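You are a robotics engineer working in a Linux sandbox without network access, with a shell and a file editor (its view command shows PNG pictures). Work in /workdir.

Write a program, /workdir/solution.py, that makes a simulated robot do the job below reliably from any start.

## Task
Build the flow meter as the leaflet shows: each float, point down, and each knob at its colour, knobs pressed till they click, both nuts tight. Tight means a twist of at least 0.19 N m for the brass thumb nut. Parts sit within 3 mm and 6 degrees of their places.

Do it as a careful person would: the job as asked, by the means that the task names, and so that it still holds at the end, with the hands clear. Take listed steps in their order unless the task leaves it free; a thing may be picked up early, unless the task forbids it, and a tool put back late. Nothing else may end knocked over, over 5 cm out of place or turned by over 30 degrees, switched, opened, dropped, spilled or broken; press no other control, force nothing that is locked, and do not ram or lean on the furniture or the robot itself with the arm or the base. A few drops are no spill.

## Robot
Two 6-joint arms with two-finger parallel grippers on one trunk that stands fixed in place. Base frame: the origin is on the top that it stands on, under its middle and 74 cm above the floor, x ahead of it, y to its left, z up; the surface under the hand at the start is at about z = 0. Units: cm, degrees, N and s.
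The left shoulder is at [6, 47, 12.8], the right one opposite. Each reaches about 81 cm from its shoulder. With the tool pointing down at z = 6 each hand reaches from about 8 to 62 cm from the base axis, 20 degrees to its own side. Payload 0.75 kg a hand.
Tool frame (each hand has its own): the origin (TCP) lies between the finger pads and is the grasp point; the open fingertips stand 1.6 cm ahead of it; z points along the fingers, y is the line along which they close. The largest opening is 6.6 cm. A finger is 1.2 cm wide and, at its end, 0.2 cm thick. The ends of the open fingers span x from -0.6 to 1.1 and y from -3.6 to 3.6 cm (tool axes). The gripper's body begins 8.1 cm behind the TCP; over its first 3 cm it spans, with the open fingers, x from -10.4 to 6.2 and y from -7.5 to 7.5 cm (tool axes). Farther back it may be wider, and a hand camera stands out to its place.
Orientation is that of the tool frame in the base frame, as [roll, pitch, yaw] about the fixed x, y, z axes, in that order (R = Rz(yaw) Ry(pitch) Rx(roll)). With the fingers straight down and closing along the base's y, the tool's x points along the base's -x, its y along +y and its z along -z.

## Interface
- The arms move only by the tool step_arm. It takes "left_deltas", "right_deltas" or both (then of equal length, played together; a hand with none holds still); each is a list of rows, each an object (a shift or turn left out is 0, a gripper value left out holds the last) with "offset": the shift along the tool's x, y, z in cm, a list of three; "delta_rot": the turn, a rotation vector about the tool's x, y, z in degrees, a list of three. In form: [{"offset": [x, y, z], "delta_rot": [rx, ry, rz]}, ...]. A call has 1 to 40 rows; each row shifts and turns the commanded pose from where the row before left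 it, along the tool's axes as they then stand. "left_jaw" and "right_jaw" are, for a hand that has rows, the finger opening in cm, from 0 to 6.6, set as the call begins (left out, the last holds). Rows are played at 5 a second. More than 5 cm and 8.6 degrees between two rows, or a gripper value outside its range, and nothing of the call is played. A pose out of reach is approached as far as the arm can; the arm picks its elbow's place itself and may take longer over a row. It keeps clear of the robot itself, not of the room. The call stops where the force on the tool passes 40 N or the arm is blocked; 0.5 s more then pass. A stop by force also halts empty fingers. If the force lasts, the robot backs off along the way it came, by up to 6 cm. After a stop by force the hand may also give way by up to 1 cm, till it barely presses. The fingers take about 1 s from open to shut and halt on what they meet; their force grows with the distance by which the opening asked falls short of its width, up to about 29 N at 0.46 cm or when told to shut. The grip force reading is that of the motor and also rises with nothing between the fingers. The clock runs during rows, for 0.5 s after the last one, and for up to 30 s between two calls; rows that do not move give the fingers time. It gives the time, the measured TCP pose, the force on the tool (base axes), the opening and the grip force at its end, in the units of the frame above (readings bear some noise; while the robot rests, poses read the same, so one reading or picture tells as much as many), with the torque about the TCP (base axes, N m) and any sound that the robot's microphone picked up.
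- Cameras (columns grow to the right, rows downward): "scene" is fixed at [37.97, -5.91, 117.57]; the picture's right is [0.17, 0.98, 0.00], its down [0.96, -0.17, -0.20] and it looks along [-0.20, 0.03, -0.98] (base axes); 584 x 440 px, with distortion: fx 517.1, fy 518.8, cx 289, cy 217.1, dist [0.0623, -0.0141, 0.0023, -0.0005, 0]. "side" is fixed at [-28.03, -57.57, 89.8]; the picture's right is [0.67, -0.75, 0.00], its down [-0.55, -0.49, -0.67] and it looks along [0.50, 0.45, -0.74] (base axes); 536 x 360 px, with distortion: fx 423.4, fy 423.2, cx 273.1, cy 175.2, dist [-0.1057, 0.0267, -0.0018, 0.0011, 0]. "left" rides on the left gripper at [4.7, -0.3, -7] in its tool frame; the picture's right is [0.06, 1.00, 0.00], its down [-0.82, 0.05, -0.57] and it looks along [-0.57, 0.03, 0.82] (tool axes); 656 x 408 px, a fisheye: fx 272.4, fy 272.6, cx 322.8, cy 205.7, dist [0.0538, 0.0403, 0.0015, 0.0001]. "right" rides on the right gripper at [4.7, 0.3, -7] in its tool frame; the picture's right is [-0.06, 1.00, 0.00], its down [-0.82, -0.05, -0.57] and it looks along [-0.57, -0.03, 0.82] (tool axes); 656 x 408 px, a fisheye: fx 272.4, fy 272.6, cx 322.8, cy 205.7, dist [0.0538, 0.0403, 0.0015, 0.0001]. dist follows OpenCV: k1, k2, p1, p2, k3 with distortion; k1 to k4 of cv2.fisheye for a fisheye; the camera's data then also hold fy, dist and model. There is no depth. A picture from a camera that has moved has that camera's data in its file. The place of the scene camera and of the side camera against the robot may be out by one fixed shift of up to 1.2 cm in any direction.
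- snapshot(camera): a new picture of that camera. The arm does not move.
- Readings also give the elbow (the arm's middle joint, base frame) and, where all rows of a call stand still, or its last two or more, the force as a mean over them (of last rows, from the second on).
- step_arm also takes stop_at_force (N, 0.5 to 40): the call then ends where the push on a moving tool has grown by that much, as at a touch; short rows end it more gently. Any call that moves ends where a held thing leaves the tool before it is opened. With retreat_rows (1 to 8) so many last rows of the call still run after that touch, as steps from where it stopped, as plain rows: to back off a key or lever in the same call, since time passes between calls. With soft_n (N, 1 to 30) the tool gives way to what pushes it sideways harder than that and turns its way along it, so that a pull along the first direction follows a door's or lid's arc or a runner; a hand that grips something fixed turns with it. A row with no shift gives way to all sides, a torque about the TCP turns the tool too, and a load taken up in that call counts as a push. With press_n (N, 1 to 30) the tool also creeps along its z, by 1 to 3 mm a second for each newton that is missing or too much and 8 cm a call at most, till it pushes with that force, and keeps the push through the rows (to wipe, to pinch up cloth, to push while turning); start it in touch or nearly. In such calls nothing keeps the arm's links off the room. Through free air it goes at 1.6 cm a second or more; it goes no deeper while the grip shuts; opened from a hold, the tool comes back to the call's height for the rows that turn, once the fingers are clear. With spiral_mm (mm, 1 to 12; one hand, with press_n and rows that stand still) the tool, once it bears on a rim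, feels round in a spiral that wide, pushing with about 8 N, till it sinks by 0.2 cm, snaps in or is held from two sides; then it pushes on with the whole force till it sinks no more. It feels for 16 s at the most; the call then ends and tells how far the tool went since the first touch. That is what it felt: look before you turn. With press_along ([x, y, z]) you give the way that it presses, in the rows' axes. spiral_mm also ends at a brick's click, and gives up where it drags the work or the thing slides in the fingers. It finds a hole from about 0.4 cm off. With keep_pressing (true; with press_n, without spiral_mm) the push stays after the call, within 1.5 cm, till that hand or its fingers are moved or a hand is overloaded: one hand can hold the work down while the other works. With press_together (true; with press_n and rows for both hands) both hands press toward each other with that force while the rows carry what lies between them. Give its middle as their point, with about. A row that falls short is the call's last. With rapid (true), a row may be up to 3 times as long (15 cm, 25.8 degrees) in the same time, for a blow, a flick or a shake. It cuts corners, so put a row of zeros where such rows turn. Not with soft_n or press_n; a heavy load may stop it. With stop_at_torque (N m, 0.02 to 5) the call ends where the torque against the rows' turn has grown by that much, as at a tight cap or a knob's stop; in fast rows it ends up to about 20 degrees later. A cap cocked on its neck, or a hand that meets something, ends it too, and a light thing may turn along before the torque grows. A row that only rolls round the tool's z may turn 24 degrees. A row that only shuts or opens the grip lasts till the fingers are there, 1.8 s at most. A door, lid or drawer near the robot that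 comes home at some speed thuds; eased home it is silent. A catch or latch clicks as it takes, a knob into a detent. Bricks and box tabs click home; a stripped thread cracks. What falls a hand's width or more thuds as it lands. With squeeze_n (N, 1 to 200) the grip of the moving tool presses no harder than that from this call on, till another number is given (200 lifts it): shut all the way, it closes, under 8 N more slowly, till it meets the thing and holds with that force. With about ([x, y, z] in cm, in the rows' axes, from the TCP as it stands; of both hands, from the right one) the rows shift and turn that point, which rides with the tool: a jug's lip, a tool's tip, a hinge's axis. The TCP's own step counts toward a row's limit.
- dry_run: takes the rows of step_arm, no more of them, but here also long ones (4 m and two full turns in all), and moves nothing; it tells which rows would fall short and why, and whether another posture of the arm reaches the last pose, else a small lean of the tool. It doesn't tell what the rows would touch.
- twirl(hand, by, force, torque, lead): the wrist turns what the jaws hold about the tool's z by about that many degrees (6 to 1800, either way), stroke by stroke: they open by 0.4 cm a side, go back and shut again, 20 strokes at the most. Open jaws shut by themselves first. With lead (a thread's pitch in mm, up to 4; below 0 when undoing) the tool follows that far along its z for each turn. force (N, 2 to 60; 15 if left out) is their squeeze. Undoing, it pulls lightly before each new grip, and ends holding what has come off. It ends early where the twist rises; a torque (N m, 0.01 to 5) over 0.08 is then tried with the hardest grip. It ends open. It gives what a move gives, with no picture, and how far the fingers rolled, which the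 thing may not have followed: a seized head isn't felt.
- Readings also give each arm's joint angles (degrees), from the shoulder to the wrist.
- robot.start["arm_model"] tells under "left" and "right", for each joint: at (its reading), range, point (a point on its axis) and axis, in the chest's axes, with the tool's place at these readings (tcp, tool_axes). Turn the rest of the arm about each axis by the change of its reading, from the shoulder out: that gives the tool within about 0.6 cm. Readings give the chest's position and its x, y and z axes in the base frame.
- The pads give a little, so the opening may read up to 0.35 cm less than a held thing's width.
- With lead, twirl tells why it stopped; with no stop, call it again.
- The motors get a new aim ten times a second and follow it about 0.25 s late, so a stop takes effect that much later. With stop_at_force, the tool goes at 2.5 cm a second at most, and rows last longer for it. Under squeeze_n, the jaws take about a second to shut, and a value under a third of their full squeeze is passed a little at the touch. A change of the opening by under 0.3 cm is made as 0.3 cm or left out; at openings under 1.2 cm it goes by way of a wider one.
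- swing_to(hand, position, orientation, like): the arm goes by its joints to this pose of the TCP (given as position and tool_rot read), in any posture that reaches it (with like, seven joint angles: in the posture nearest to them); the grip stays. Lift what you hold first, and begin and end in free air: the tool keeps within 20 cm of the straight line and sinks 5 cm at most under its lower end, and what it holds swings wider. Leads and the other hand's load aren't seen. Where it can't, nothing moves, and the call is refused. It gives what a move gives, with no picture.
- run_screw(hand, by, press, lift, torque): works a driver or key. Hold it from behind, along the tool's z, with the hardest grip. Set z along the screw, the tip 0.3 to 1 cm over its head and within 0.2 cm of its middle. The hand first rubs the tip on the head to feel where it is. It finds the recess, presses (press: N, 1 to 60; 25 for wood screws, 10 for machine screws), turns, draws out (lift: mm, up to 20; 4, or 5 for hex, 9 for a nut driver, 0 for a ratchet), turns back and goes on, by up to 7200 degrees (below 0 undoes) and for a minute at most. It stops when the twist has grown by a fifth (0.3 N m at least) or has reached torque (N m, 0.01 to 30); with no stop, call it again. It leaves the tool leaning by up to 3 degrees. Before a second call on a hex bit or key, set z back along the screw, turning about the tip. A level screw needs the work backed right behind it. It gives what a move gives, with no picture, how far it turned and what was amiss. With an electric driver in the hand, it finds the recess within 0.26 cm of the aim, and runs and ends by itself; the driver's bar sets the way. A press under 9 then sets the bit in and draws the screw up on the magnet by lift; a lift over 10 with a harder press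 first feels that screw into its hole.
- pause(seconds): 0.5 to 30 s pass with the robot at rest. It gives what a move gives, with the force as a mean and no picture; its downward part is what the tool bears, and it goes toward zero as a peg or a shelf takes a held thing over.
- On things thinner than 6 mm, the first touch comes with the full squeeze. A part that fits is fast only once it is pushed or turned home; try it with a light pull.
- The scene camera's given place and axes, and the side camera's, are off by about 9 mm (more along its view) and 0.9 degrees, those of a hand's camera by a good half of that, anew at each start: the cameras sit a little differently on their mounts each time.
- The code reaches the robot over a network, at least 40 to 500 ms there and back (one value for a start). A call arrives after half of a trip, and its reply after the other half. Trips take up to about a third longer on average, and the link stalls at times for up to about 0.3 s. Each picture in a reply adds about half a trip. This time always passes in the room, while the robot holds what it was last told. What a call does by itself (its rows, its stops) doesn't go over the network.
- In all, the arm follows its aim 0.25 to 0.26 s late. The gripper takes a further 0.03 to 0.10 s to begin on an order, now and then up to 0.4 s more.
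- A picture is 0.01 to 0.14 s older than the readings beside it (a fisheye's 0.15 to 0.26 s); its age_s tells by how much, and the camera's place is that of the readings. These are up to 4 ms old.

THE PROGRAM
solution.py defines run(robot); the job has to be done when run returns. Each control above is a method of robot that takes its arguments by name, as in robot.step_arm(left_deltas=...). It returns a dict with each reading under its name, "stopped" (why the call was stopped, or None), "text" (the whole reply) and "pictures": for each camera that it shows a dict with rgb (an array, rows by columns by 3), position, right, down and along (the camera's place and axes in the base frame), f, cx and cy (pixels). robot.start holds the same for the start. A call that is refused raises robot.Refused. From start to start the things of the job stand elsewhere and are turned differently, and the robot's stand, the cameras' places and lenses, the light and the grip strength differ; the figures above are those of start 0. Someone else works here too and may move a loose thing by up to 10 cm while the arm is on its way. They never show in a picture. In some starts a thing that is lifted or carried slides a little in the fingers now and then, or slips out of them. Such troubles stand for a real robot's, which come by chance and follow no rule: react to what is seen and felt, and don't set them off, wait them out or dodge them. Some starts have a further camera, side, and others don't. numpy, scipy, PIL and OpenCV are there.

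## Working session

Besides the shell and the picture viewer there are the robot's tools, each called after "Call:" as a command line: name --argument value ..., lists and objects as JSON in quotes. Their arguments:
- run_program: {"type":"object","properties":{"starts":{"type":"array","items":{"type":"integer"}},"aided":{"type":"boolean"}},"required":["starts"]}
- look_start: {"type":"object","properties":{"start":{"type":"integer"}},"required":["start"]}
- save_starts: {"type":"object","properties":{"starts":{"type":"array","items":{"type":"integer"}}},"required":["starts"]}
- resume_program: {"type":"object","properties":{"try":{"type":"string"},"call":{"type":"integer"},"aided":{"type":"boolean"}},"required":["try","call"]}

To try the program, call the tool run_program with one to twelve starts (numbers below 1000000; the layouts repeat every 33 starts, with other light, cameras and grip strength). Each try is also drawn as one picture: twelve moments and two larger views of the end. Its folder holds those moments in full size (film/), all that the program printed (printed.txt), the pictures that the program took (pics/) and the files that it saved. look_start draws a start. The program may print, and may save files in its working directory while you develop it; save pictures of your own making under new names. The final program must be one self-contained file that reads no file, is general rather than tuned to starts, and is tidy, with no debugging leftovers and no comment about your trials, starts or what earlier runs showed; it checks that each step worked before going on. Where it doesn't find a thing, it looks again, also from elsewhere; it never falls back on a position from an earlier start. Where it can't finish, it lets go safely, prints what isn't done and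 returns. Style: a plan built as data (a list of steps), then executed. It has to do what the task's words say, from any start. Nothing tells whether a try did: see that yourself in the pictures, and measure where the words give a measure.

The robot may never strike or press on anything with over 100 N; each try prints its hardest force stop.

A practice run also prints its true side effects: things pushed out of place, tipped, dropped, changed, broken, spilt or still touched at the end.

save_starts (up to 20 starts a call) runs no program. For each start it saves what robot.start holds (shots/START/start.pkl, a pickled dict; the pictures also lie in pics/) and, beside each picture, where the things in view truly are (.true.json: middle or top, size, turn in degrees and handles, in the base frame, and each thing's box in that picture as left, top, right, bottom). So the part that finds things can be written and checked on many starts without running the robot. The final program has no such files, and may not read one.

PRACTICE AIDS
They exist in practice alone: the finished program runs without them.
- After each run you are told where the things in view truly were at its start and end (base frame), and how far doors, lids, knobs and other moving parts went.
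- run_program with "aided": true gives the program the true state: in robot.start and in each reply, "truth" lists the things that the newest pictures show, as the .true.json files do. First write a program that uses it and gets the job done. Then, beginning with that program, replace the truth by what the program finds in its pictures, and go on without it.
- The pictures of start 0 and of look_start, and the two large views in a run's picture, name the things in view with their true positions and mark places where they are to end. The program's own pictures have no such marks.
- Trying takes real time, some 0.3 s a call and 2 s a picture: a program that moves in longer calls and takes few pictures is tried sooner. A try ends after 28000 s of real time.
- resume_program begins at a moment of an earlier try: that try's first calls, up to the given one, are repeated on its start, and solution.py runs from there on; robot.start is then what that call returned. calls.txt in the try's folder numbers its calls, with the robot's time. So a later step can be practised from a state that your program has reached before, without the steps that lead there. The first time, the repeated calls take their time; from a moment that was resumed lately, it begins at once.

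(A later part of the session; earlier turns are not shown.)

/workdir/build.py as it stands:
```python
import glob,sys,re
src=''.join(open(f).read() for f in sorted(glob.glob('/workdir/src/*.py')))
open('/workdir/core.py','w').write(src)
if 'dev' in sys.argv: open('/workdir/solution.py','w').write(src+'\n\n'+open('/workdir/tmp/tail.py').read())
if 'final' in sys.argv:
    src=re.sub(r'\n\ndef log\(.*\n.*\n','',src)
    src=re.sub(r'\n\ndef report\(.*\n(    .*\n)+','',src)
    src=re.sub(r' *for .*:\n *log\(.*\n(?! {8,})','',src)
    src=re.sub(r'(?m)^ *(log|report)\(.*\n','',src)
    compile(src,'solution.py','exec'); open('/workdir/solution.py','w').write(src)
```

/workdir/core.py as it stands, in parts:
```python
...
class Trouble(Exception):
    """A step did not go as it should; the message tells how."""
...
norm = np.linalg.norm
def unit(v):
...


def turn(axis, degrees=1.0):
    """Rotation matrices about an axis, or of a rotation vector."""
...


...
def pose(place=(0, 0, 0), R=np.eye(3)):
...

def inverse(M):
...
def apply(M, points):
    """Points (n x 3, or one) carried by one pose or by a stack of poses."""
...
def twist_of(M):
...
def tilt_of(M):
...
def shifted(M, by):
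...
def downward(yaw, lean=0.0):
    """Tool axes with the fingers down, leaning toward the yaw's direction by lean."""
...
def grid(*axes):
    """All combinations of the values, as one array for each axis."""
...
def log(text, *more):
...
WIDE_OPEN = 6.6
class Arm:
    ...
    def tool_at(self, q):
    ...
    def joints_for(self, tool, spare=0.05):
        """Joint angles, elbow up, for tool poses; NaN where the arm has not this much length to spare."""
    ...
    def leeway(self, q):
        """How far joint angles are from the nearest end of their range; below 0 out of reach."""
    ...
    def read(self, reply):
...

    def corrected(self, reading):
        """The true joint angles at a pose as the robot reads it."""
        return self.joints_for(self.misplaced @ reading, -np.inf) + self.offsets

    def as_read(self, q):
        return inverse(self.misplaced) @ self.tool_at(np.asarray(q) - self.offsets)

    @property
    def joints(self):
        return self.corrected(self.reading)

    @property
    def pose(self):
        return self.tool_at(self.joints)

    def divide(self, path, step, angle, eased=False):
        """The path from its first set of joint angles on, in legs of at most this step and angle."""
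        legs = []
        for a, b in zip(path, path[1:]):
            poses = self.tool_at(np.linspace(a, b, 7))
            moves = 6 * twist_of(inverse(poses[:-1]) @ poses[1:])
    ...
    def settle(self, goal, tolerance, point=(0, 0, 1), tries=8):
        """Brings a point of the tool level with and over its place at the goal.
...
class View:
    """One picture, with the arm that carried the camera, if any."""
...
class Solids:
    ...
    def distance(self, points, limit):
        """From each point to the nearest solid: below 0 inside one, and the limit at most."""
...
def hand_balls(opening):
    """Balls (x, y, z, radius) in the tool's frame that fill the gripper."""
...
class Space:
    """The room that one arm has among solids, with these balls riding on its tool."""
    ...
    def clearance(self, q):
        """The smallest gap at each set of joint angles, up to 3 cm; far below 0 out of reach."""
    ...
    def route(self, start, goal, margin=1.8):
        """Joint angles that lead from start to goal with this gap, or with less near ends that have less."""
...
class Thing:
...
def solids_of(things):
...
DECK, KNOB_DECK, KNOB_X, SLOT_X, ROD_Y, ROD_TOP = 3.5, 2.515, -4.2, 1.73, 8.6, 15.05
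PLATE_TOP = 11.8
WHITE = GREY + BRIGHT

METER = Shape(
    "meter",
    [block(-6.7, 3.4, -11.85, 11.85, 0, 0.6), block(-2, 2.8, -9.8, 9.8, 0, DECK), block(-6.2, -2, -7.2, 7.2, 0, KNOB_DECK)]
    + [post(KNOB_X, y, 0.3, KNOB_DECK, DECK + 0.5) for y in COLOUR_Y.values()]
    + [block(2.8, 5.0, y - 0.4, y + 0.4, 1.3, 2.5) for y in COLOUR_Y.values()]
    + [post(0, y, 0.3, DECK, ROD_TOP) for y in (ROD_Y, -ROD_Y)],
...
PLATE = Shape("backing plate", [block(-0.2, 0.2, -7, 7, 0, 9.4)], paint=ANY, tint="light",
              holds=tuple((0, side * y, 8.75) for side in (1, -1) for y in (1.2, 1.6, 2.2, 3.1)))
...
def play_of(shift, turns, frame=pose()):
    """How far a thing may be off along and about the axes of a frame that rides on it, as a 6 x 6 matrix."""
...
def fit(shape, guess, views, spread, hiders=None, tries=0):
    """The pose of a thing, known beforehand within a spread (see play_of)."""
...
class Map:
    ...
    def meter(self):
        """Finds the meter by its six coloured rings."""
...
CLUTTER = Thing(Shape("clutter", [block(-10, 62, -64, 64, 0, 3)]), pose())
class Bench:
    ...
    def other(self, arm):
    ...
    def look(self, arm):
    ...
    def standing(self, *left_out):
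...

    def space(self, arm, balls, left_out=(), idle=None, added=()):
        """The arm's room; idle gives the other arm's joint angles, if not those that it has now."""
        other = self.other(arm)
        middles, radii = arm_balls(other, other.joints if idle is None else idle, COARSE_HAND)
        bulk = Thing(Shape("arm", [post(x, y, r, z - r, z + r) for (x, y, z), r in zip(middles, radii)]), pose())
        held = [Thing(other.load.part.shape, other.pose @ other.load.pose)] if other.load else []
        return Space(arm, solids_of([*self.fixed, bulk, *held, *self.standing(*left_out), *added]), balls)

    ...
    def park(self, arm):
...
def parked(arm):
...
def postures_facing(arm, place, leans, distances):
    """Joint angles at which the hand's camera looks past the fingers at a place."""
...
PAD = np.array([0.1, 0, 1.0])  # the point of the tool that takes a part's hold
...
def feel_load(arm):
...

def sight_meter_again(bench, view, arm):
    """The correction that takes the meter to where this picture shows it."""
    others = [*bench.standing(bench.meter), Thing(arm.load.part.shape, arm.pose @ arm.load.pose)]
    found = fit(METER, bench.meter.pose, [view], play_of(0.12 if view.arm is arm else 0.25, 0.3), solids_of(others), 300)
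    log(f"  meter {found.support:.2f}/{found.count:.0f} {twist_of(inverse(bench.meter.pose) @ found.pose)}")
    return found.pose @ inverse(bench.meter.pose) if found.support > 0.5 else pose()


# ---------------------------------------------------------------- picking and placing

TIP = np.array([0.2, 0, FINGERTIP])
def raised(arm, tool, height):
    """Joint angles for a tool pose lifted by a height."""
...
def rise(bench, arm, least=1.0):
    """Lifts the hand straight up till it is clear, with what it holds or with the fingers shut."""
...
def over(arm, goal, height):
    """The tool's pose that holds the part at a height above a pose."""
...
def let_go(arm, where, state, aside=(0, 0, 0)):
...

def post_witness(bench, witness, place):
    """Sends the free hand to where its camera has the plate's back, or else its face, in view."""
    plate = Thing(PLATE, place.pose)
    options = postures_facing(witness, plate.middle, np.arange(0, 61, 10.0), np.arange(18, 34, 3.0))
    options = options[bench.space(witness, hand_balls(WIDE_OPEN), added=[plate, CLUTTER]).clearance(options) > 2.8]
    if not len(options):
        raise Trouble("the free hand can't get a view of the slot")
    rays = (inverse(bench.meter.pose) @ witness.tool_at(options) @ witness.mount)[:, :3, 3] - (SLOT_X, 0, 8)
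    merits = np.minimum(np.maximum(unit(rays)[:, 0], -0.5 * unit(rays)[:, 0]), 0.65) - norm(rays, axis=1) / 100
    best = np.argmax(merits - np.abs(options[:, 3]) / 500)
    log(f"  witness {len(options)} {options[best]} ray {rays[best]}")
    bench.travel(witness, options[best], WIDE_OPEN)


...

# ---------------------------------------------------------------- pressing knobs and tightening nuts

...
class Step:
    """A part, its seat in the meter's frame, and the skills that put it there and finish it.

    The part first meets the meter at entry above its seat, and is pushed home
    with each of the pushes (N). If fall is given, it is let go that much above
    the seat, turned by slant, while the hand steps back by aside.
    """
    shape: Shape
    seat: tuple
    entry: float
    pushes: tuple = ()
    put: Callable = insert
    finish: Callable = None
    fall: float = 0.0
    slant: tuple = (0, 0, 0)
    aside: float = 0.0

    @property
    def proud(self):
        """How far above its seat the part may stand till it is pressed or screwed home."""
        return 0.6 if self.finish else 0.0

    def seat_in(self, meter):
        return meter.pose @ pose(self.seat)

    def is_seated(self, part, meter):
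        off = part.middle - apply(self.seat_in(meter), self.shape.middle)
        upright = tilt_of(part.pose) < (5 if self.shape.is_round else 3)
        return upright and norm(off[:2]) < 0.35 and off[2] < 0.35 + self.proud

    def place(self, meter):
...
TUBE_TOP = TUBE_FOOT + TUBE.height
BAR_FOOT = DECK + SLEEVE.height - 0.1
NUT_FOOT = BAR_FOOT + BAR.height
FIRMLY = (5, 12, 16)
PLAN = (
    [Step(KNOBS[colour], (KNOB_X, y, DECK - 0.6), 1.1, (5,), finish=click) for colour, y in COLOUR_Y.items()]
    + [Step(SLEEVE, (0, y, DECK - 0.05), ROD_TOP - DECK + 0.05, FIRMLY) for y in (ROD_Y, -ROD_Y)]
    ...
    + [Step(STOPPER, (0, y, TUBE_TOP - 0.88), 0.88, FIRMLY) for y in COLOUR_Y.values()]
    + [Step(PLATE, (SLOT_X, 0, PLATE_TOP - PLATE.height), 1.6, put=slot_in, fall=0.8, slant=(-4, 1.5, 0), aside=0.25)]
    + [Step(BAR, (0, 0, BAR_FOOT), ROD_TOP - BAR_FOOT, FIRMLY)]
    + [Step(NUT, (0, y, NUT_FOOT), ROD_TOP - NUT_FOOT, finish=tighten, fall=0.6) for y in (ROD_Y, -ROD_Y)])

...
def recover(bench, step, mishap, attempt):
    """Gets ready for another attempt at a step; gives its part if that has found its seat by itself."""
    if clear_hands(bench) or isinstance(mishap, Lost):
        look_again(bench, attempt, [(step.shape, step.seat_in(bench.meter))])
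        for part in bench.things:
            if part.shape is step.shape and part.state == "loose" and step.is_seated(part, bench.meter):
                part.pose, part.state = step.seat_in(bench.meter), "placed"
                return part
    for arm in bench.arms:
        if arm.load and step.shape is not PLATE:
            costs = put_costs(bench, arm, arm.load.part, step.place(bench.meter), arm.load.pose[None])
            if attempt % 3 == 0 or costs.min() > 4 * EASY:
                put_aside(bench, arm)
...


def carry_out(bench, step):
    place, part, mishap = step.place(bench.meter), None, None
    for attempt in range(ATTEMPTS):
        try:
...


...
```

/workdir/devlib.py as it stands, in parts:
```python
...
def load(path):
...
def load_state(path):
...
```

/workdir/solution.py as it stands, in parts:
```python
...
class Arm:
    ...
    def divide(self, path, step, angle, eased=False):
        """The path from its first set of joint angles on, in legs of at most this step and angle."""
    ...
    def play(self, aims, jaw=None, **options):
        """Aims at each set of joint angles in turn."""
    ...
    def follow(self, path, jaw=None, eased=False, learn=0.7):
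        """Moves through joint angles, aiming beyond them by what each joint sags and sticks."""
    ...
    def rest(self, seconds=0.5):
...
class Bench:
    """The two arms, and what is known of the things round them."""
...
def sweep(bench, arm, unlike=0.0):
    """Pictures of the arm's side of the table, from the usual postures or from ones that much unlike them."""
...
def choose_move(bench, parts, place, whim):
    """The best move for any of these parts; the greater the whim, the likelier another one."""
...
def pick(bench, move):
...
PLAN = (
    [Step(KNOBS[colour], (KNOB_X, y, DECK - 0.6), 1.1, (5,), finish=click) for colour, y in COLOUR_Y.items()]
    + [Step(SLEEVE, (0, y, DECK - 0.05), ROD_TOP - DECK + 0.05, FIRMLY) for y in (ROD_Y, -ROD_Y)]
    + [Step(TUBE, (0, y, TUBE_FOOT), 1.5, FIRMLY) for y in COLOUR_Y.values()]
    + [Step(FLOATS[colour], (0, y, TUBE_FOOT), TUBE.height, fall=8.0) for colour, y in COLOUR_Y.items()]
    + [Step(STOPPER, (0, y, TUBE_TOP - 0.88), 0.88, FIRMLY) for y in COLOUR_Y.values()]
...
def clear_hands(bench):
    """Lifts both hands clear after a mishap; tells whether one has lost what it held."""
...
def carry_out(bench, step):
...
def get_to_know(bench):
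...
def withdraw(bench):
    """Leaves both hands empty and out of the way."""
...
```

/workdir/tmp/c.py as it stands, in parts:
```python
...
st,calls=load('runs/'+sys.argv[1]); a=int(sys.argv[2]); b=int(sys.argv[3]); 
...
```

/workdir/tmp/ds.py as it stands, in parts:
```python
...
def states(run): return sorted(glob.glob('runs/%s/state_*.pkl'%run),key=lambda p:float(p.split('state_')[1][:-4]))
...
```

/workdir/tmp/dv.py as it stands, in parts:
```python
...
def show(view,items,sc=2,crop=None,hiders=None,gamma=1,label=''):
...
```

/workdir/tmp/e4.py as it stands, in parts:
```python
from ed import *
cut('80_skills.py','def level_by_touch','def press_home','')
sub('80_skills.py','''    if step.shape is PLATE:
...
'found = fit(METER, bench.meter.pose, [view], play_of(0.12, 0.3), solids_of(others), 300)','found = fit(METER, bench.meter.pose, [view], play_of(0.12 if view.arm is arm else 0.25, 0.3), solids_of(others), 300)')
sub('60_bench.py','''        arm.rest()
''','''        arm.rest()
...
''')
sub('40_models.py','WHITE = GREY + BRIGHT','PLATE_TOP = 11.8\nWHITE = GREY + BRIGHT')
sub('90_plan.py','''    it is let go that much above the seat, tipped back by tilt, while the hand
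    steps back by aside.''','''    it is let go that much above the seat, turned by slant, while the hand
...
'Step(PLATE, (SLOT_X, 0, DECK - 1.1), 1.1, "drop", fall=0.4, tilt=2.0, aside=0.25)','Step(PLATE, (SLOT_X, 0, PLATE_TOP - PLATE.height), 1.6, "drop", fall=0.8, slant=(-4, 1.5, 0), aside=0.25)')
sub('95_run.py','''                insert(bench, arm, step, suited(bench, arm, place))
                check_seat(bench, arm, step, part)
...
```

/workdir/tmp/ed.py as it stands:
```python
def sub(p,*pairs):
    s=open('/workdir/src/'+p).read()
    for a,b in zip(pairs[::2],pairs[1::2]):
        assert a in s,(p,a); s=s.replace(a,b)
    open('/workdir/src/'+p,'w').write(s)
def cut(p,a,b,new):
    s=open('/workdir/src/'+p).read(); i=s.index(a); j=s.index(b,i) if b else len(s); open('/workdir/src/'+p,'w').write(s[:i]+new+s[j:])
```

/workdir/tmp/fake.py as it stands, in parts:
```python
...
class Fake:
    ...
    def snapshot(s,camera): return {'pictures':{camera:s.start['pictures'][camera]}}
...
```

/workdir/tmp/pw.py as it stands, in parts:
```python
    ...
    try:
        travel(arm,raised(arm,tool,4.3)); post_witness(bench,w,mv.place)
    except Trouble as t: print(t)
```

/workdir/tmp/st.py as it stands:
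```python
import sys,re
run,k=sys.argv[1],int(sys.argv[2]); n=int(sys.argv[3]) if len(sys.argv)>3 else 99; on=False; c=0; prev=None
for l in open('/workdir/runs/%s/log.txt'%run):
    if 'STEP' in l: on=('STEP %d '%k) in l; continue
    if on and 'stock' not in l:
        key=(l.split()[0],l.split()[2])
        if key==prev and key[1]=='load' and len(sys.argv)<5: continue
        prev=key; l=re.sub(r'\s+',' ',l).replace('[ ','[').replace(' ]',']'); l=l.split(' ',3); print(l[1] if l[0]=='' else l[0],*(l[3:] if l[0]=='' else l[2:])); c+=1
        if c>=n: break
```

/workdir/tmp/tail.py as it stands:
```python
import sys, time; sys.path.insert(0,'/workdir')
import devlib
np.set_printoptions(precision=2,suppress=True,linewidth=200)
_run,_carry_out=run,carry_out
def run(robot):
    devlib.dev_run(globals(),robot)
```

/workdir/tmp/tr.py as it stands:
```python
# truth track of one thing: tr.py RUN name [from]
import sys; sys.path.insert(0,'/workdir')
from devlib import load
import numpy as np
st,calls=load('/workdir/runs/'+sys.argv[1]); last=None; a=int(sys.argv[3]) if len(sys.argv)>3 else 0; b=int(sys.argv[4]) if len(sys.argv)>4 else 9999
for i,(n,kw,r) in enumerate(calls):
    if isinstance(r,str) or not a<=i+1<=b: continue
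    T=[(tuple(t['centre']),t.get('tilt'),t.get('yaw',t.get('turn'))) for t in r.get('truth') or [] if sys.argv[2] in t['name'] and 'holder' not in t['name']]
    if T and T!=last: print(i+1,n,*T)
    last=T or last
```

```bash
cd /workdir/tmp && cat > e1.py <<'E'
from ed import *
cut('80_skills.py','def post_witness','# ---------------------------------------------------------------- pressing knobs','''def post_witness(bench, witness, where):
    """Sends a free hand to where its camera has the back of the plate at this pose, or else its face, in view."""
    options = postures_facing(witness, apply(where, 2.5 * Z), np.arange(0, 61, 10.0), np.arange(18, 34, 3.0))
    space = bench.space(witness, hand_balls(WIDE_OPEN), added=[Thing(PLATE, where), CLUTTER])
    options = options[space.clearance(options) > 2.8]
    if not len(options):
        raise Trouble("the free hand can't get a view of the slot")
    rays = (inverse(bench.meter.pose) @ witness.tool_at(options) @ witness.mount)[:, :3, 3] - (SLOT_X, 0, DECK)
    back, _, up = unit(rays).T
    merits = np.minimum(np.maximum(back, -0.5 * back), 0.65) + np.minimum(up, 0.45) - norm(rays, axis=1) / 100
    best = np.argmax(merits - np.abs(options[:, 3]) / 500)
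    log(f"  witness {len(options)} {options[best]} ray {rays[best]}")
    bench.travel(witness, options[best], WIDE_OPEN)


def sight_plate(bench, arm, skew):
    """Corrects the held plate's pose by the other hand's camera, to which the meter seems moved by skew."""
    view = bench.look(bench.other(arm))
    feel_load(arm)
    guess, hiders = skew @ arm.pose @ arm.load.pose, solids_of(bench.standing())
    spread = play_of((0.1, 0.1, 0.3), (2.5, 0.4, 0.4), pose(apply(inverse(arm.load.pose), PAD)))
    near, far = (fit(PLATE, shifted(guess, -slid * Z), [view], spread, hiders, 1500) for slid in (0, 0.9))
    found = far if far.score > near.score + 0.05 else near
    log(f"  plate {found.support:.2f}/{found.count:.0f} {twist_of(inverse(guess) @ found.pose)}", arm.load.part, inverse(skew) @ found.pose)
    if found.support > 0.4:
        arm.load.pose = inverse(skew @ arm.pose) @ found.pose


def left_corner(bench, arm):
    """The held plate's lower left corner in the meter's frame."""
    corners = apply(inverse(bench.meter.pose) @ arm.pose @ arm.load.pose, [(0, -7, 0), (0, 7, 0)])
    return corners[corners[:, 1].argmax()]


def slot_in(bench, arm, step, place):
    """Sets the slanted plate's low corner into the slot and draws it to the slot's end, so that the rest falls in."""
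    back, left = bench.meter.pose[:3, :2].T
    bench.travel(arm, raised(arm, over(arm, place.pose, 0), place.entry + 2.5))
    post_witness(bench, bench.other(arm), place.pose)
    skew = sight_meter_again(bench, bench.look(bench.other(arm)), *bench.loads())
    for behind, short in ((0, 0.35), (0, 0.35), (-0.1, 0.5), (0.1, 0.5), (-0.2, 0.35), (0.2, 0.35)):
        start = shifted(place.pose, behind * back - short * left)
        sight_plate(bench, arm, skew)
        arm.slide(over(arm, start, place.entry + 0.5), step=0.4)
        sight_plate(bench, arm, skew)
        arm.settle(over(arm, start, place.entry + 0.25), 0.06, arm.load.pose[:3, 3])
        log(f"  settled {left_corner(bench, arm)}")
        arm.slide(over(arm, start, -0.15), step=0.3, learn=0)
        sight_plate(bench, arm, skew)
        log(f"  plunged {left_corner(bench, arm)}")
        if left_corner(bench, arm)[2] < DECK - 0.35:
            break
        arm.slide(shifted(arm.pose, 1.5 * Z), learn=0)
    else:
        raise Trouble("the backing plate does not go into its slot")
    for draw in (0.4, 0.65, 0.9):
        if left_corner(bench, arm)[1] < 7.2:
            arm.slide(over(arm, shifted(place.pose, draw * left), -0.15), step=0.3, learn=0)
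            log(f"  drawn {left_corner(bench, arm)}")
    let_go(arm, step.seat_in(bench.meter), "released", place.aside)
    rise(bench, arm)


def leans_back(bench, arm, plate):
    post_witness(bench, arm, plate.pose)
    view = bench.look(arm)
    seat = sight_meter_again(bench, view) @ plate.pose
    found = fit(PLATE, seat, [view], play_of((0.05, 0.08, 0.05), (0.3, 2, 0.3)), solids_of(bench.standing(plate)), 600)
    log(f"  lean {found.support:.2f}/{found.count:.0f} {twist_of(inverse(seat) @ found.pose)}", plate, plate.pose @ inverse(seat) @ found.pose)
    return found.support > 0.4 and twist_of(inverse(seat) @ found.pose)[4] > 1.5


def nudge(bench, arm, plate, depth):
    """Brings the shut fingertips from behind to a depth within where the plate's back is when it stands upright."""
    back, balls = plate.pose[:3, 0], hand_balls(0)
    yaw, lean, y = grid(np.arange(0, 360, 15.0), np.arange(-60, 61, 10.0), (-5.5, 0, 5.5))
    tools = plate.pose @ pose(X + y[:, None] * Y + 7 * Z, downward(yaw, lean)) @ pose(-TIP)
    gaps = (solids_of([plate]).distance(apply(tools, balls[:, :3]), 9.0) - balls[:, 3]).min(1)
    tools = (pose(-(gaps + depth)[:, None] * back) @ tools)[gaps > 0.25]
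    q = arm.joints_for(np.array([shifted(tools, 1.5 * back), tools]))
    room = bench.space(arm, balls, [plate]).clearance(np.where(arm.leeway(q)[..., None] > 4, q, np.nan)).min(0)
    best = np.argmax(np.minimum(room, 0.8) - np.abs(q[0, :, 3]) / 300)
    if room[best] < 0.2:
        raise Trouble("no hand can get at the backing plate")
    bench.travel(arm, q[0, best], 0)
    for away in (0.8, 0.4, 0):
        arm.slide(shifted(tools[best], away * back), step=0.2)
    log(f"  nudge room {room[best]:.2f} {q[0, best]} {(arm.pose - tools[best])[:3, 3]} {apply(inverse(plate.pose) @ arm.pose, TIP)}")
    arm.slide(shifted(tools[best], 2 * back))


def stand_upright(bench, plate):
    """Looks whether the plate has come to lean back in its slot, and if so tips it forward."""
    arm = min(bench.arms, key=lambda arm: norm(arm.shoulder - plate.middle))
    bench.park(bench.other(arm))
    for depth in (0.0, 0.15, 0.3, 0.45):
        if not leans_back(bench, arm, plate):
            return
        nudge(bench, arm, plate, depth)
    raise Trouble("the backing plate leans back in its slot")


''')
cut('80_skills.py','def sight_meter_again','# ---------------------------------------------------------------- picking and','''def sight_meter_again(bench, view):
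    """The correction that takes the meter to where this picture shows it."""
    hiders = solids_of([*bench.standing(bench.meter), *bench.held(*bench.arms)])
    found = fit(METER, bench.meter.pose, [view], play_of(0.12 if view.arm.load else 0.25, 0.3), hiders, 300)
    log(f"  meter {found.support:.2f}/{found.count:.0f} {twist_of(inverse(bench.meter.pose) @ found.pose)}")
    return found.pose @ inverse(bench.meter.pose) if found.support > 0.5 else pose()


''')
sub('80_skills.py','sight_meter_again(bench, view, arm)','sight_meter_again(bench, view)',', *bench.loads())',')')
sub('60_bench.py','''        held = [Thing(other.load.part.shape, other.pose @ other.load.pose)] if other.load else []
        return Space(arm, solids_of([*self.fixed, bulk, *held, ''','''        return Space(arm, solids_of([*self.fixed, bulk, *self.held(other), ''',
'''    def space(self''','''    def held(self, *arms):
        return [Thing(arm.load.part.shape, arm.pose @ arm.load.pose) for arm in arms if arm.load]

    def space(self''')
sub('90_plan.py','''    @property
    def proud(self):
        """How far above its seat the part may stand till it is pressed or screwed home."""
        return 0.6 if self.finish else 0.0

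''','','''    aside: float = 0.0
''','''    aside: float = 0.0
    proud: float = 0.0
''','''while the hand steps back by aside.
''','''while the hand steps back by aside. Till it is
    finished it may stand proud of its seat.
''','finish=click)','finish=click, proud=0.6)','finish=tighten, fall=0.6) for y in (ROD_Y, -ROD_Y)])','''finish=tighten, fall=0.6, proud=0.6)
       for y in (ROD_Y, -ROD_Y)]
    + [Step(PLATE, PLATE_SEAT, 1.6, finish=stand_upright)])''','(SLOT_X, 0, PLATE_TOP - PLATE.height), 1.6, put','PLATE_SEAT, 1.6, put','BAR_FOOT = DECK','PLATE_SEAT = (SLOT_X, 0, DECK - 1.1)\nBAR_FOOT = DECK',
'ROD_TOP - BAR_FOOT, FIRMLY','ROD_TOP - BAR_FOOT, (5, 8)',
'''        upright = tilt_of(part.pose) < (5 if self.shape.is_round else 3)
        return upright and norm(off[:2]) < 0.35 and off[2] < 0.35 + self.proud''',
'''        return part.shape is self.shape and tilt_of(part.pose) < 5 and norm(off[:2]) < 0.38 and off[2] < 0.35 + self.proud''')
sub('40_models.py','PLATE_TOP = 11.8\n','')
sub('95_run.py','''    place, part, mishap = step.place(bench.meter), None, None
''','''    place, mishap = step.place(bench.meter), None
    part = next((part for part in bench.things if part.state == "placed" and step.is_seated(part, bench.meter)), None)
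''','if part.shape is step.shape and part.state == "loose" and step','if part.state == "loose" and step')
E
python3 e1.py; cd ..; python3 build.py; grep -n "PLATE_TOP" core.py; sed -i 's/post_witness(bench,w,mv.place)/post_witness(bench,w,mv.place.pose)/' tmp/pw.py; python3 tmp/pw.py 024_start{10,29,19,6,23,13,20,4} | cut -c1-12,60-
cat > tmp/pn.py <<'E'
from ds import *
for run in sys.argv[1:]:
    S=[load_state(f) for f in states(run)]; S=[s for s in S if s[1]==17]
    if not S: continue
    bench=S[0][0]; part=[t for t in bench.things if t.shape is PLATE][0]
    def travel(a,q,jaw=None):
        bench.space(a,bench.balls(a),added=[CLUTTER]).route(a.joints,q); a.reading=a.as_read(q); a.opening=jaw
    bench.travel=travel; print(run)
    for a in bench.arms: a.reading=a.as_read(parked(a))
    arm=min(bench.arms, key=lambda arm: norm(arm.shoulder - part.middle))
    def slide(g,**k): arm.reading=arm.as_read(arm.joints_for(g))
    arm.slide=slide
    try:
        post_witness(bench,arm,part.pose); nudge(bench,arm,part,0); post_witness(bench,arm,part.pose)
    except Trouble as t: print(t)
E
python3 tmp/pn.py 024_start{10,1,6,13,20,4,5}
```

```text
024_start10 [0.13 0.1 ] [-0.    0.31]  witness 11 [ 40.8   36.46  68.95  62.62  73.11 -98.47] ray [ 12.79 -22.21  10.51]
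024_start29 5 [-0.02  0.01] [-0.14  0.03]  witness 182 [-24.51  33.73  60.62 -33.49 108.09 121.38] ray [14.35  8.64 15.12]
024_start19  [0.15 0.1 ] [0.13 0.33]  witness 135 [-28.    38.91  49.31 -35.69 111.3  114.52] ray [16.52  9.63 16.97]
024_start6 [47 0.26] [0.38 0.34]  witness 56 [-29.63  31.52  68.31 -50.32  83.96  97.81] ray [12.03 20.88 14.86]
024_start23 [0.46 0.24] [0.38 0.33]  witness 46 [-35.2   37.71  57.52 -50.2   82.7   90.63] ray [11.94 20.93 14.86]
024_start13 0.38 0.5 ] [0.26 0.63]  witness 104 [-30.53  27.45  80.37 -47.61  89.09 112.76] ray [13.28 13.26 12.04]
024_start20 0.57 0.39] [0.42 0.52]  witness 105 [-35.45  29.36  61.46 -36.75 104.64 109.94] ray [18.62 10.74 18.82]
024_start4 [.48 0.48] [0.34 0.59]  witness 114 [-31.37  46.52  58.09 -57.48  94.14 109.36] ray [12.19 12.32  7.74]
024_start10
  witness 415 [-39.26  34.99  64.88 -25.71 110.88 138.14] ray [14.17 -0.14 12.5 ]
no hand can get at the backing plate
024_start1
  witness 350 [-37.59  43.41  39.89 -25.71 113.88 120.41] ray [13.65  3.61 16.99]
no hand can get at the backing plate
024_start6
  witness 275 [  34.37   47.68   37.16   37.72  110.   -107.1 ] ray [14.38 -8.3  14.31]
no hand can get at the backing plate
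024_start13
  witness 321 [-48.95  50.11  31.56 -24.69 116.83 123.32] ray [12.09 -0.02 14.76]
no hand can get at the backing plate
024_start20
  witness 335 [-48.99  47.83  40.94 -32.15 115.89 123.01] ray [14.22 -0.04 12.47]
no hand can get at the backing plate
024_start4
  witness 183 [  32.6    42.42   55.87   48.85   94.09 -104.33] ray [ 13.15 -13.14  11.24]
no hand can get at the backing plate
024_start5
  witness 294 [-34.7   43.8   45.73 -37.34 106.21 109.69] ray [14.52  8.12 14.32]
no hand can get at the backing plate
```

```bash
cd /workdir/tmp && cat > e1.py <<'E'
from ed import *
sub('80_skills.py','best = np.argmax(np.minimum(room, 0.8) - np.abs(q[0, :, 3]) / 300)','best = np.argmax(np.minimum(room, 0.8) - np.nan_to_num(np.abs(q[0, :, 3:]) @ [1, 0, 0.3]) / 300)')
E
python3 e1.py; cd ..; python3 build.py; python3 tmp/pn.py 024_start{10,1,6,13,20,4,5} | grep -v witness
```

```text
024_start10
  nudge room 0.80 [-37.42  35.79  74.5  -19.17 115.89 -23.9 ] [-0. -0.  0.] [0.62 5.5  7.  ]
024_start1
  nudge room 0.66 [-37.89  48.1   51.58 -46.16  99.95 111.61] [ 0.  0. -0.] [ 0.69 -5.5   7.  ]
024_start6
  nudge room 0.94 [  35.4    48.57   49.72   39.37  112.72 -124.3 ] [0. 0. 0.] [ 0.69 -5.5   7.  ]
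024_start13
  nudge room 0.92 [-33.49  35.17  81.96 -51.2   96.24 -53.55] [0. 0. 0.] [0.55 5.5  7.  ]
024_start20
  nudge room 0.73 [-47.33  31.83  75.68 -28.52 100.24 -45.94] [0. 0. 0.] [0.67 5.5  7.  ]
024_start4
  nudge room 0.93 [  39.14   58.75   30.99   44.35  116.92 -114.83] [0. 0. 0.] [ 0.69 -5.5   7.  ]
024_start5
  nudge room 0.71 [-39.04  48.03  46.47 -27.32 115.33 -45.29] [ 0. -0.  0.] [0.67 5.5  7.  ]
```

```bash
cd /workdir/tmp && cat > e1.py <<'E'
from ed import *
sub('80_skills.py','''    yaw, lean, y = grid(np.arange(0, 360, 15.0), np.arange(-60, 61, 10.0), (-5.5, 0, 5.5))
    tools = plate.pose @ pose(X + y[:, None] * Y + 7 * Z, downward(yaw, lean)) @ pose(-TIP)
''','''    yaw, lean, roll, y = grid(np.arange(105, 256, 15), np.arange(30, 71, 10), np.arange(0, 360, 15), (-5.5, 0, 5.5))
    tools = plate.pose @ pose(X + y[:, None] * Y + 7 * Z, downward(yaw, lean) @ turn(Z, roll)) @ pose(-TIP)
''','[gaps > 0.25]','[gaps > 0.52]')
E
python3 e1.py; cd ..; python3 build.py; python3 tmp/pn.py 024_start{10,1,6,13,20,4,5} | grep -v witness
```

```text
024_start10
  nudge room 0.94 [-31.95  37.5   77.62 -31.12 116.57  27.17] [ 0. -0.  0.] [0.42 5.5  7.  ]
024_start1
  nudge room 0.41 [-36.17  41.36  59.24 -24.2  111.6   51.01] [ 0. -0.  0.] [0.37 5.5  7.  ]
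024_start6
  nudge room 0.79 [ 35.63  48.51  50.05  39.4  112.36 -49.3 ] [-0.  0.  0.] [ 0.39 -5.5   7.  ]
024_start13
  nudge room 0.79 [-41.84  45.19  56.89 -34.27 114.79  43.56] [0. 0. 0.] [0.33 5.5  7.  ]
024_start20
  nudge room 0.79 [-49.21  43.    60.74 -28.92 117.17  36.52] [0. 0. 0.] [0.4 5.5 7. ]
024_start4
  nudge room 0.78 [ 39.37  58.62  31.45  44.31 116.52 -39.91] [ 0.  0. -0.] [ 0.39 -5.5   7.  ]
024_start5
  nudge room 0.76 [-39.04  57.    34.04 -44.   115.12  40.05] [-0. -0. -0.] [ 0.39 -0.    7.  ]
```

```bash
cd /workdir && cat > tmp/drop_tail.py <<'E'
def _drops(rec):
    bench=Bench(rec); get_to_know(bench); rng=np.random.default_rng(int(abs(rec.start['left_position'][0])*100)); gone=[]
    for k,step in enumerate(PLAN[:18]):
        try:
            parts=[p for p in bench.things if p.shape is step.shape and p.state in ('loose','racked') and p not in gone]
            if not parts: continue
            move=choose_move(bench,parts,step.place(bench.meter),0); gone.append(move.part); pick(bench,move); arm=move.arm; part=move.part
            if rng.random()<.4:
                arm.slide(shifted(arm.pose,-rng.uniform(0,2.5)*Z)); path=arm.divide([arm.joints,raised(arm,arm.pose,2)],1,3)
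            else:
                way=bench.space(arm,bench.balls(arm),added=[CLUTTER]).route(arm.joints,raised(arm,over(arm,move.place.pose,0),move.place.entry+2.5))
                path=arm.divide([arm.joints,*way],3.5,6.5,True); n=int(rng.uniform(.05,.75)*len(path))+1
                arm.follow(path[:n]); path=path[n:n+3]
            at=apply(arm.pose@arm.load.pose,part.shape.middle)
            arm.play(path+arm.sag,min(arm.opening+.6,6.6),stop_at_force=40); arm.rest(2); part.state,arm.load='missing',None
            log(f'DROP {part.shape.name} at {at} {arm.sounds}'); arm.sounds.clear(); rise(bench,arm)
        except Trouble as t:
            log(f'TROUBLE {t}'); clear_hands(bench)
    for a in bench.arms: bench.park(a)
    rec.snapshot(camera='scene')
    G=globals(); G['_carry_out']=lambda b,s: None; carry_out(bench,PLAN[0])
    for un in (0,1):
        for arm in bench.arms:
            bench.park(bench.other(arm)); sweep(bench,arm,un)
    for a in bench.arms: bench.park(a)
_run=_drops
E
python3 build.py dev; cp solution.py tmp/sol_dev.py
```

```text
(no output)
```

Call:
resume_program --try "024_start24" --call 804 --aided true

```text
start 24: the program ran to its end; ended at 1418 s after 157 calls; force stops 0; side effects: none; picture: runs/029_start24/film.png
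truly, at the start (base frame, cm): flow tube middle [35.8, 41.5, 5.1], turned -90.0 degrees; red float middle [39.4, 37.1, 1.1], turned -178.0 degrees; outlet stopper middle [15.0, 5.8, 2.3], turned 80.0 degrees; flow tube middle [35.8, 36.0, 5.1], turned -90.0 degrees; yellow float middle [39.4, 33.9, 1.1], turned 172.0 degrees; outlet stopper middle [47.2, -16.1, 2.3], turned 124.0 degrees; flow tube middle [35.8, 30.5, 5.1], turned -90.0 degrees; blue float middle [40.2, 44.7, 1.1], turned -137.0 degrees; outlet stopper middle [8.6, -6.6, 2.3], turned 165.0 degrees; spacer sleeve middle [35.3, -7.1, 4.9], turned -88.0 degrees; spacer sleeve middle [36.0, -24.7, 4.9], turned -88.0 degrees; backing plate middle [39.5, -15.8, 5.3], turned -88.0 degrees; head bar middle [14.3, -13.6, 0.8], turned -138.0 degrees; red valve knob middle [40.8, 19.6, 0.9], turned 144.0 degrees; yellow valve knob middle [23.6, 41.2, 0.9], turned -84.0 degrees; blue valve knob middle [21.1, 31.0, 0.9], turned -64.0 degrees
truly, at the end (base frame, cm): flow tube middle [32.0, 10.0, 6.5], turned -135.0 degrees; outlet stopper middle [32.0, 14.6, 12.4], turned 109.0 degrees; flow tube middle [32.0, 5.4, 6.5], turned -135.0 degrees; outlet stopper middle [32.0, 5.4, 12.4], turned 138.0 degrees; flow tube middle [32.0, 14.6, 6.5], turned -105.0 degrees; outlet stopper middle [32.0, 10.0, 12.4], turned 179.0 degrees; spacer sleeve middle [32.0, 18.6, 7.7], turned -90.0 degrees; spacer sleeve middle [32.0, 1.4, 7.7], turned -52.0 degrees; backing plate middle [34.1, 10.0, 7.1], turned -90.0 degrees; head bar middle [32.0, 10.0, 12.7], turned -90.0 degrees; red valve knob middle [27.8, 14.6, 3.8], turned 99.0 degrees; yellow valve knob middle [27.8, 10.0, 3.8], turned -159.0 degrees; blue valve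 knob middle [27.8, 5.4, 3.8], turned -27.0 degrees; brass thumb nut middle [32.0, 1.4, 14.2], turned -136.0 degrees; brass thumb nut middle [32.0, 18.6, 14.2], turned -110.0 degrees; flow tube holder middle [32.6, 36.1, 1.1], turned -89.0 degrees
resumed 0.18 s/024_start24/state_1181.3.pkl
nut: the right arm stopped: out of reach
```

```bash
cd /workdir && r=$(ls runs | tail -1); echo $r; python3 tmp/st.py $r 18 | cut -c1-200; python3 tmp/tr.py $r backing; cat tmp/drop_tail.py >> solution.py
```

```text
029_start24
953 witness 366 [-35.4 44.53 47.8 -32.3 112.07 123.83] ray [13.79 3.89 12.56] 
957 meter 0.99/39 [0.02 -0.01 -0.02 -0.06 0.01 -0.06] 
957 lean 0.49/23 [0. -0.17 -0.01 0.01 0.13 0.04] | err [-0.32 0.05 0.1] tilt 0/3 
961 END real 284 
1 step_arm ((34.1, 10.0, 7.1), 3, -90.0)
```

```bash
cd /workdir && python3 tmp/st.py 029_start24 17 | cut -c1-170 | head -24; cat tmp/c.py | head -12; cat > tmp/pl4.py <<'E'
from ds import *
run='029_start24'; bench=load_state(states(run)[-1])[0]; st,calls=load('runs/'+run); plate=[t for t in bench.things if t.shape is PLATE][0]; arm=bench.arms[0]
i=[i for i,c in enumerate(calls) if c[0]=='snapshot'][-1]; arm.read(calls[i-1][2]); v=View(calls[i][2]['pictures']['left'],arm)
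H=solids_of(bench.standing(plate))
for lean in (0,3.3):
    g=plate.pose@pose(R=turn(Y,lean)); f=fit(PLATE,g,[v],play_of((0.05, 0.08, 0.05), (0.3, 1, 0.3)),H,300); print(f.support,f.count,twist_of(inverse(plate.pose)@f.pose))
cv2.imwrite('tmp/o.png',np.hstack([show(v,[(PLATE,plate.pose),(METER,bench.meter.pose)],2.5,(300,260),H),show(v,[(PLATE,g)],2.5,(300,260),H)]))
E
python3 tmp/pl4.py
```

```text
807 nut right cost 2.3 final True lean 7 8 at [11.5 -35.38 0.74] opening 3.3 
810 nut 0.79/68 [0.08 -0. -0.02 -0. 0.01 -0.] 
812 TROUBLE nut: the right arm stopped: out of reach 
821 nut right cost 2.3 final True lean 7 8 at [11.54 -35.31 0.72] opening 3.3 
824 nut 0.81/69 [0. 0.01 -0.03 0. 0.01 -0.] 
830 nut 0.74/63 [0.04 0.01 0.01 0. 0.01 -0.] 
831 grip off [0.13 -0.04 0. 0.29 0.06 0.22] width 1.89 force 31.0 
834 load 0.69/57 [-0.04 -0.01 0.06 -0. 0.33 0.] w 1.89 
837 load 0.67/55 [-0. -0. 0. -0.01 0.06 -0.] w 1.89 
837 meter 0.92/28 [-0.02 -0.01 0. 0. -0.01 0.04] 
840 load 0.69/57 [0.01 0. -0.01 -0.02 0.08 -0.] w 1.89 
840 meter 0.90/28 [-0.04 -0.02 -0.02 -0.02 -0.01 -0.] 
843 settled [-0.05 -0. 1.12 0.11 0.02] F [3.0, 5.0, 0.3] 1.89 
844 plunged [-0.06 -0.05 0.5 -0.27 0.1] F [5.0, 10.7, 4.0] 1.89 
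844 release [-0.06 -0.05 0.5 -0.27 0.1] F [5.0, 10.7, 4.0] 1.89 
848 seat 0.79/67 [-0.01 -0.02 0.64 0.47 0.85 0.] 
853 nut 0.84/71 [0.08 0.05 0.57] 
863 stroke 140 [0.06] [0. 0. 0.] [0.19 0.1 0.39] 
874 stroke 140 [0.06, 0.06] [0. 0. 0.] [-0.02 0.17 0.5] 
879 stroke 140 [0.06, 0.06, 0.07] [0. 0. 0.] [0.09 0.02 0.73] 
889 stroke 140 [0.06, 0.06, 0.07, 0.06] [0. 0. 0.] [0.08 0.11 0.78] 
896 stroke 140 [0.06, 0.06, 0.07, 0.06, 0.1] [0. 0. 0.] [0.1 0. 0.68] 
907 stroke 140 [0.06, 0.06, 0.07, 0.06, 0.1] [0. 0. 0. -0.03 0.03 0.02 0.02 0.05 0.02 0.02 -0.01] [-0.02 0.06 0.9] 
918 stroke 140 [0.06, 0.06, 0.07, 0.06, 0.1] [0.02 0.02 0.05 0.02 0.02 -0.01 0.02 -0.01 -0.02 -0.01 0.02 0. -0.03 0.01] [0.08 0.04 0.78] 
from dv import *
st,calls=load('runs/'+sys.argv[1]); a=int(sys.argv[2]); b=int(sys.argv[3]); 
for i,(n,kw,r) in enumerate(calls):
    if a<=i+1<=b:
        h='left' if 'left_deltas' in kw or kw.get('hand')=='left' else 'right' if 'right_deltas' in kw or kw.get('hand')=='right' else None
        if isinstance(r,str) or not h: print(i+1,n,r if isinstance(r,str) else ''); continue
        extra=[l for l in r['text'].splitlines() if not l.startswith(('left','right','chest','time_s'))]
        print(i+1,n,len(kw.get(h+'_deltas',[])),{k:v for k,v in kw.items() if 'deltas' not in k},r.get('time_s'),r.get(h+'_position'),r.get(h+'_contact_force'),r.get(h+'_grip_width'),*extra)
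0.44981386767844245 21.141251780886794 [-0.   -0.16 -0.03  0.03  0.23  0.02]
0.5718669441127613 40.030686087893294 [-0.   -0.22  0.06  0.04  2.18  0.14]
```

View /workdir/tmp/o.png

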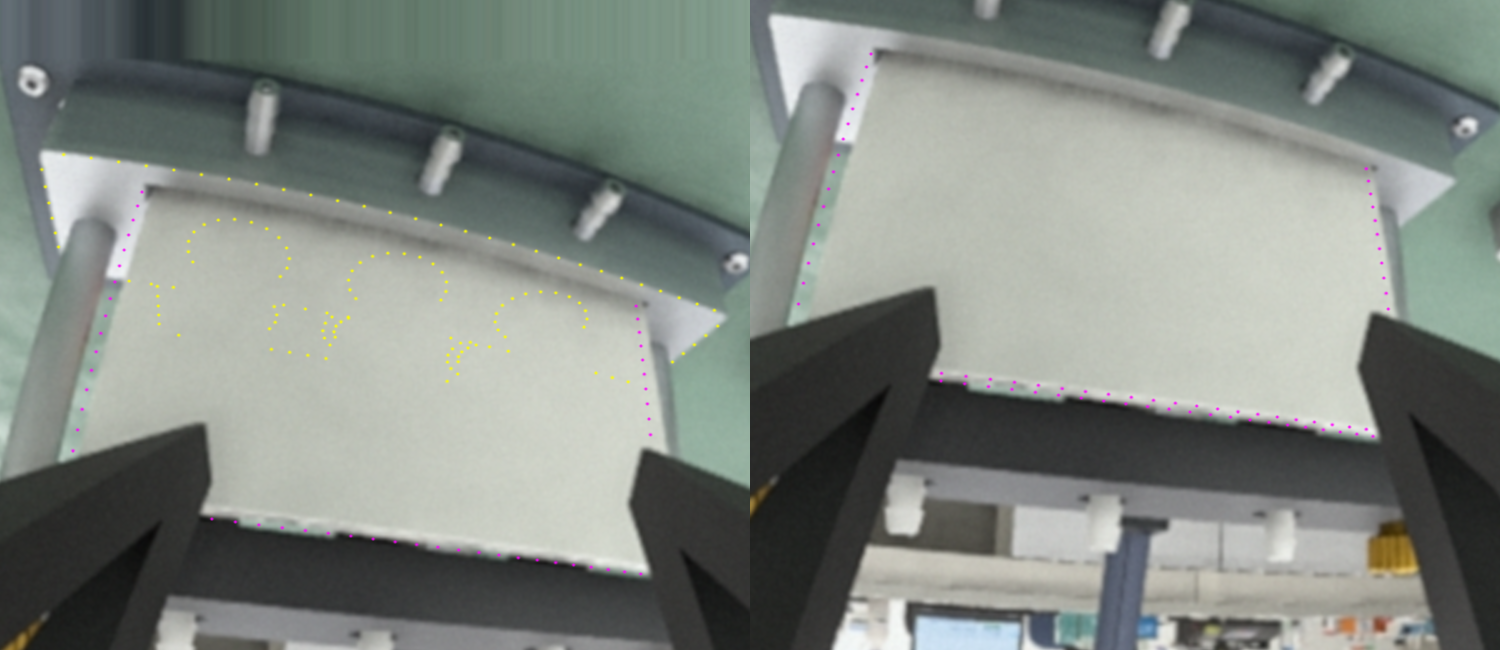

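```bash
cd /workdir/tmp && cat > e1.py <<'E'
from ed import *
sub('80_skills.py','bench.space(witness, hand_balls(WIDE_OPEN), added','bench.space(witness, hand_balls(0), added','bench.travel(witness, options[best], WIDE_OPEN)','bench.travel(witness, options[best], 0)',
'merits = np.minimum(np.maximum(back, -0.5 * back), 0.65) + np.minimum(up, 0.45)','merits = -np.abs(np.maximum(back, -0.5 * back) - 0.6) + np.minimum(up, 0.45)',
'''    found = fit(PLATE, seat, [view], play_of((0.05, 0.08, 0.05), (0.3, 2, 0.3)), solids_of(bench.standing(plate)), 600)
''','''    spread, hiders = play_of((0.05, 0.08, 0.05), (0.3, 1, 0.3)), solids_of(bench.standing(plate))
    found = max((fit(PLATE, seat @ pose(R=turn(Y, lean)), [view], spread, hiders, 400) for lean in (0, 3)), key=lambda f: f.score)
''')
E
python3 e1.py; cd ..; python3 build.py dev; python3 tmp/pn.py 024_start{10,1,6,13,20,4,5} | grep -v nudge | uniq | cut -c1-100;  grep "STEP 18" runs/029_start24/log.txt
cat >> solution.py <<'E'
def dev_main(b,e):
    p=[t for t in b.things if t.shape is PLATE][0]; p.pose=PLAN[14].seat_in(b.meter); carry_out(b,PLAN[18]); withdraw(b)
E
```

```text
024_start10
  witness 444 [-44.89  34.83  55.55 -15.85 115.18 146.59] ray [13.54 -3.79 17.03]
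024_start1
  witness 374 [-37.59  43.41  39.89 -25.71 113.88 120.41] ray [13.65  3.61 16.99]
024_start6
  witness 303 [  30.66   35.5    69.99   47.61   90.35 -111.17] ray [ 11.27 -11.27   9.82]
024_start13
  witness 347 [-46.55  38.89  52.22 -26.51 102.82 115.63] ray [11.69  3.11 14.76]
024_start20
  witness 359 [-50.29  30.3   66.44 -26.71  95.95 114.88] ray [11.69  3.1  14.77]
024_start4
  witness 205 [  35.37   41.74   59.81   49.31   89.89 -105.01] ray [ 11.27 -11.26   9.83]
024_start5
  witness 317 [-31.15  34.23  73.24 -48.16  88.9  112.25] ray [11.46 11.14  9.83]
 953  1392 STEP 18 real 264
```

```bash
cd /workdir/tmp && cat > e1.py <<'E'
from ed import *
cut('80_skills.py','    back, _, up = unit(rays).T','    log(f"  witness','''    back, up = unit(rays[:, :2])[:, 0], unit(rays)[:, 2]
    best = np.argmin(np.abs(np.maximum(back, -0.5 * back) - 0.68) + np.abs(up - 0.52) + norm(rays, axis=1) / 100
                     + np.abs(options[:, 3]) / 500)
''')
E
python3 e1.py; cd ..; python3 build.py dev; python3 tmp/pn.py 024_start{10,1,6,13,20,4,5} | grep -v nudge | uniq | cut -c1-100 | sed 's/.*ray//' | tr '\n' ' ';  python3 tmp/pw.py 024_start{10,29,19,6,23,13,20,4} | sed 's/.*ray//'
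cat >> solution.py <<'E'
def dev_main(b,e):
    p=[t for t in b.things if t.shape is PLATE][0]; p.pose=PLAN[14].seat_in(b.meter); carry_out(b,PLAN[18]); withdraw(b)
E
```

```text
024_start10  [11.29 11.15  9.86] 024_start1  [11.81 11.71 14.3 ] 024_start6  [ 11.27 -11.27   9.82] 024_start13  [11.32 11.26  9.81] 024_start20  [11.33 11.25  9.83] 024_start4  [ 11.27 -11.26   9.83] 024_start5  [11.46 11.14  9.83]  [ 13.2  -22.92  16.26]
 [11.21 11.57 10.64]
 [13.25 13.3  12.04]
 [12.03 20.88 14.86]
 [11.94 20.93 14.86]
 [13.28 13.26 12.04]
 [13.29 13.25 12.04]
 [13.21 13.34 12.04]
```

Call:
resume_program --try "029_start24" --call 953 --aided true

```text
start 24: the program ran to its end; ended at 1430 s after 15 calls; force stops 0; side effects: none; picture: runs/030_start24/film.png
truly, at the start (base frame, cm): flow tube middle [35.8, 41.5, 5.1], turned -90.0 degrees; red float middle [39.4, 37.1, 1.1], turned -178.0 degrees; outlet stopper middle [15.0, 5.8, 2.3], turned 80.0 degrees; flow tube middle [35.8, 36.0, 5.1], turned -90.0 degrees; yellow float middle [39.4, 33.9, 1.1], turned 172.0 degrees; outlet stopper middle [47.2, -16.1, 2.3], turned 124.0 degrees; flow tube middle [35.8, 30.5, 5.1], turned -90.0 degrees; blue float middle [40.2, 44.7, 1.1], turned -137.0 degrees; outlet stopper middle [8.6, -6.6, 2.3], turned 165.0 degrees; spacer sleeve middle [35.3, -7.1, 4.9], turned -88.0 degrees; spacer sleeve middle [36.0, -24.7, 4.9], turned -88.0 degrees; backing plate middle [39.5, -15.8, 5.3], turned -88.0 degrees; head bar middle [14.3, -13.6, 0.8], turned -138.0 degrees; red valve knob middle [40.8, 19.6, 0.9], turned 144.0 degrees; yellow valve knob middle [23.6, 41.2, 0.9], turned -84.0 degrees; blue valve knob middle [21.1, 31.0, 0.9], turned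 -64.0 degrees
truly, at the end (base frame, cm): flow tube middle [32.0, 10.0, 6.5], turned -135.0 degrees; outlet stopper middle [32.0, 14.6, 12.4], turned 109.0 degrees; flow tube middle [32.0, 5.4, 6.5], turned -135.0 degrees; outlet stopper middle [32.0, 5.4, 12.4], turned 138.0 degrees; flow tube middle [32.0, 14.6, 6.5], turned -105.0 degrees; outlet stopper middle [32.0, 10.0, 12.4], turned 179.0 degrees; spacer sleeve middle [32.0, 18.6, 7.7], turned -90.0 degrees; spacer sleeve middle [32.0, 1.4, 7.7], turned -52.0 degrees; backing plate middle [33.8, 10.0, 7.1], turned -90.0 degrees; head bar middle [32.0, 10.0, 12.7], turned -90.0 degrees; red valve knob middle [27.8, 14.6, 3.8], turned 99.0 degrees; yellow valve knob middle [27.8, 10.0, 3.8], turned -159.0 degrees; blue valve knob middle [27.8, 5.4, 3.8], turned -27.0 degrees; brass thumb nut middle [32.0, 1.4, 14.2], turned -136.0 degrees; brass thumb nut middle [32.0, 18.6, 14.2], turned -110.0 degrees; flow tube holder middle [32.6, 36.1, 1.1], turned -89.0 degrees
resumed 0.02 s/029_start24/state_1391.9.pkl
```

```bash
cd /workdir && r=$(ls runs | tail -1); echo $r; python3 tmp/st.py $r 18 | cut -c1-200; python3 tmp/tr.py $r backing
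```

```text
030_start24
953 witness 386 [-26.17 29.59 81.58 -46.49 89.78 118.18] ray [11.28 11.27 9.84] 
957 meter 0.91/43 [0.06 -0.01 -0. -0.08 -0.01 -0.05] 
957 lean 0.75/42 [0. -0.07 0. 0.08 3.35 -0.1] | err [-0.09 -0.08 0.03] tilt 3/3 
961 nudge room 0.79 [-31.12 39.67 66.91 -35.71 108.83 58.15] [0.08 -0.05 0.04] [0.47 5.44 7.04] 
962 witness 386 [-26.17 29.59 81.58 -46.49 89.78 118.18] ray [11.28 11.27 9.84] 
965 meter 0.93/46 [0.05 -0.03 0.02 -0.07 0.02 -0.06] 
965 lean 0.66/31 [0.01 -0.07 0. -0.03 -0.12 -0.05] | err [-0.07 -0.07 0.04] tilt 0/0 
968 END real 27 
1 step_arm ((34.1, 10.0, 7.1), 3, -90.0)
7 step_arm ((34.0, 10.0, 7.1), 3, -90.0)
8 step_arm ((33.8, 10.0, 7.1), 0, -90.0)
```

```bash
cd /workdir && python3 build.py dev && cat tmp/drop_tail.py >> solution.py
```

```text
(no output)
```

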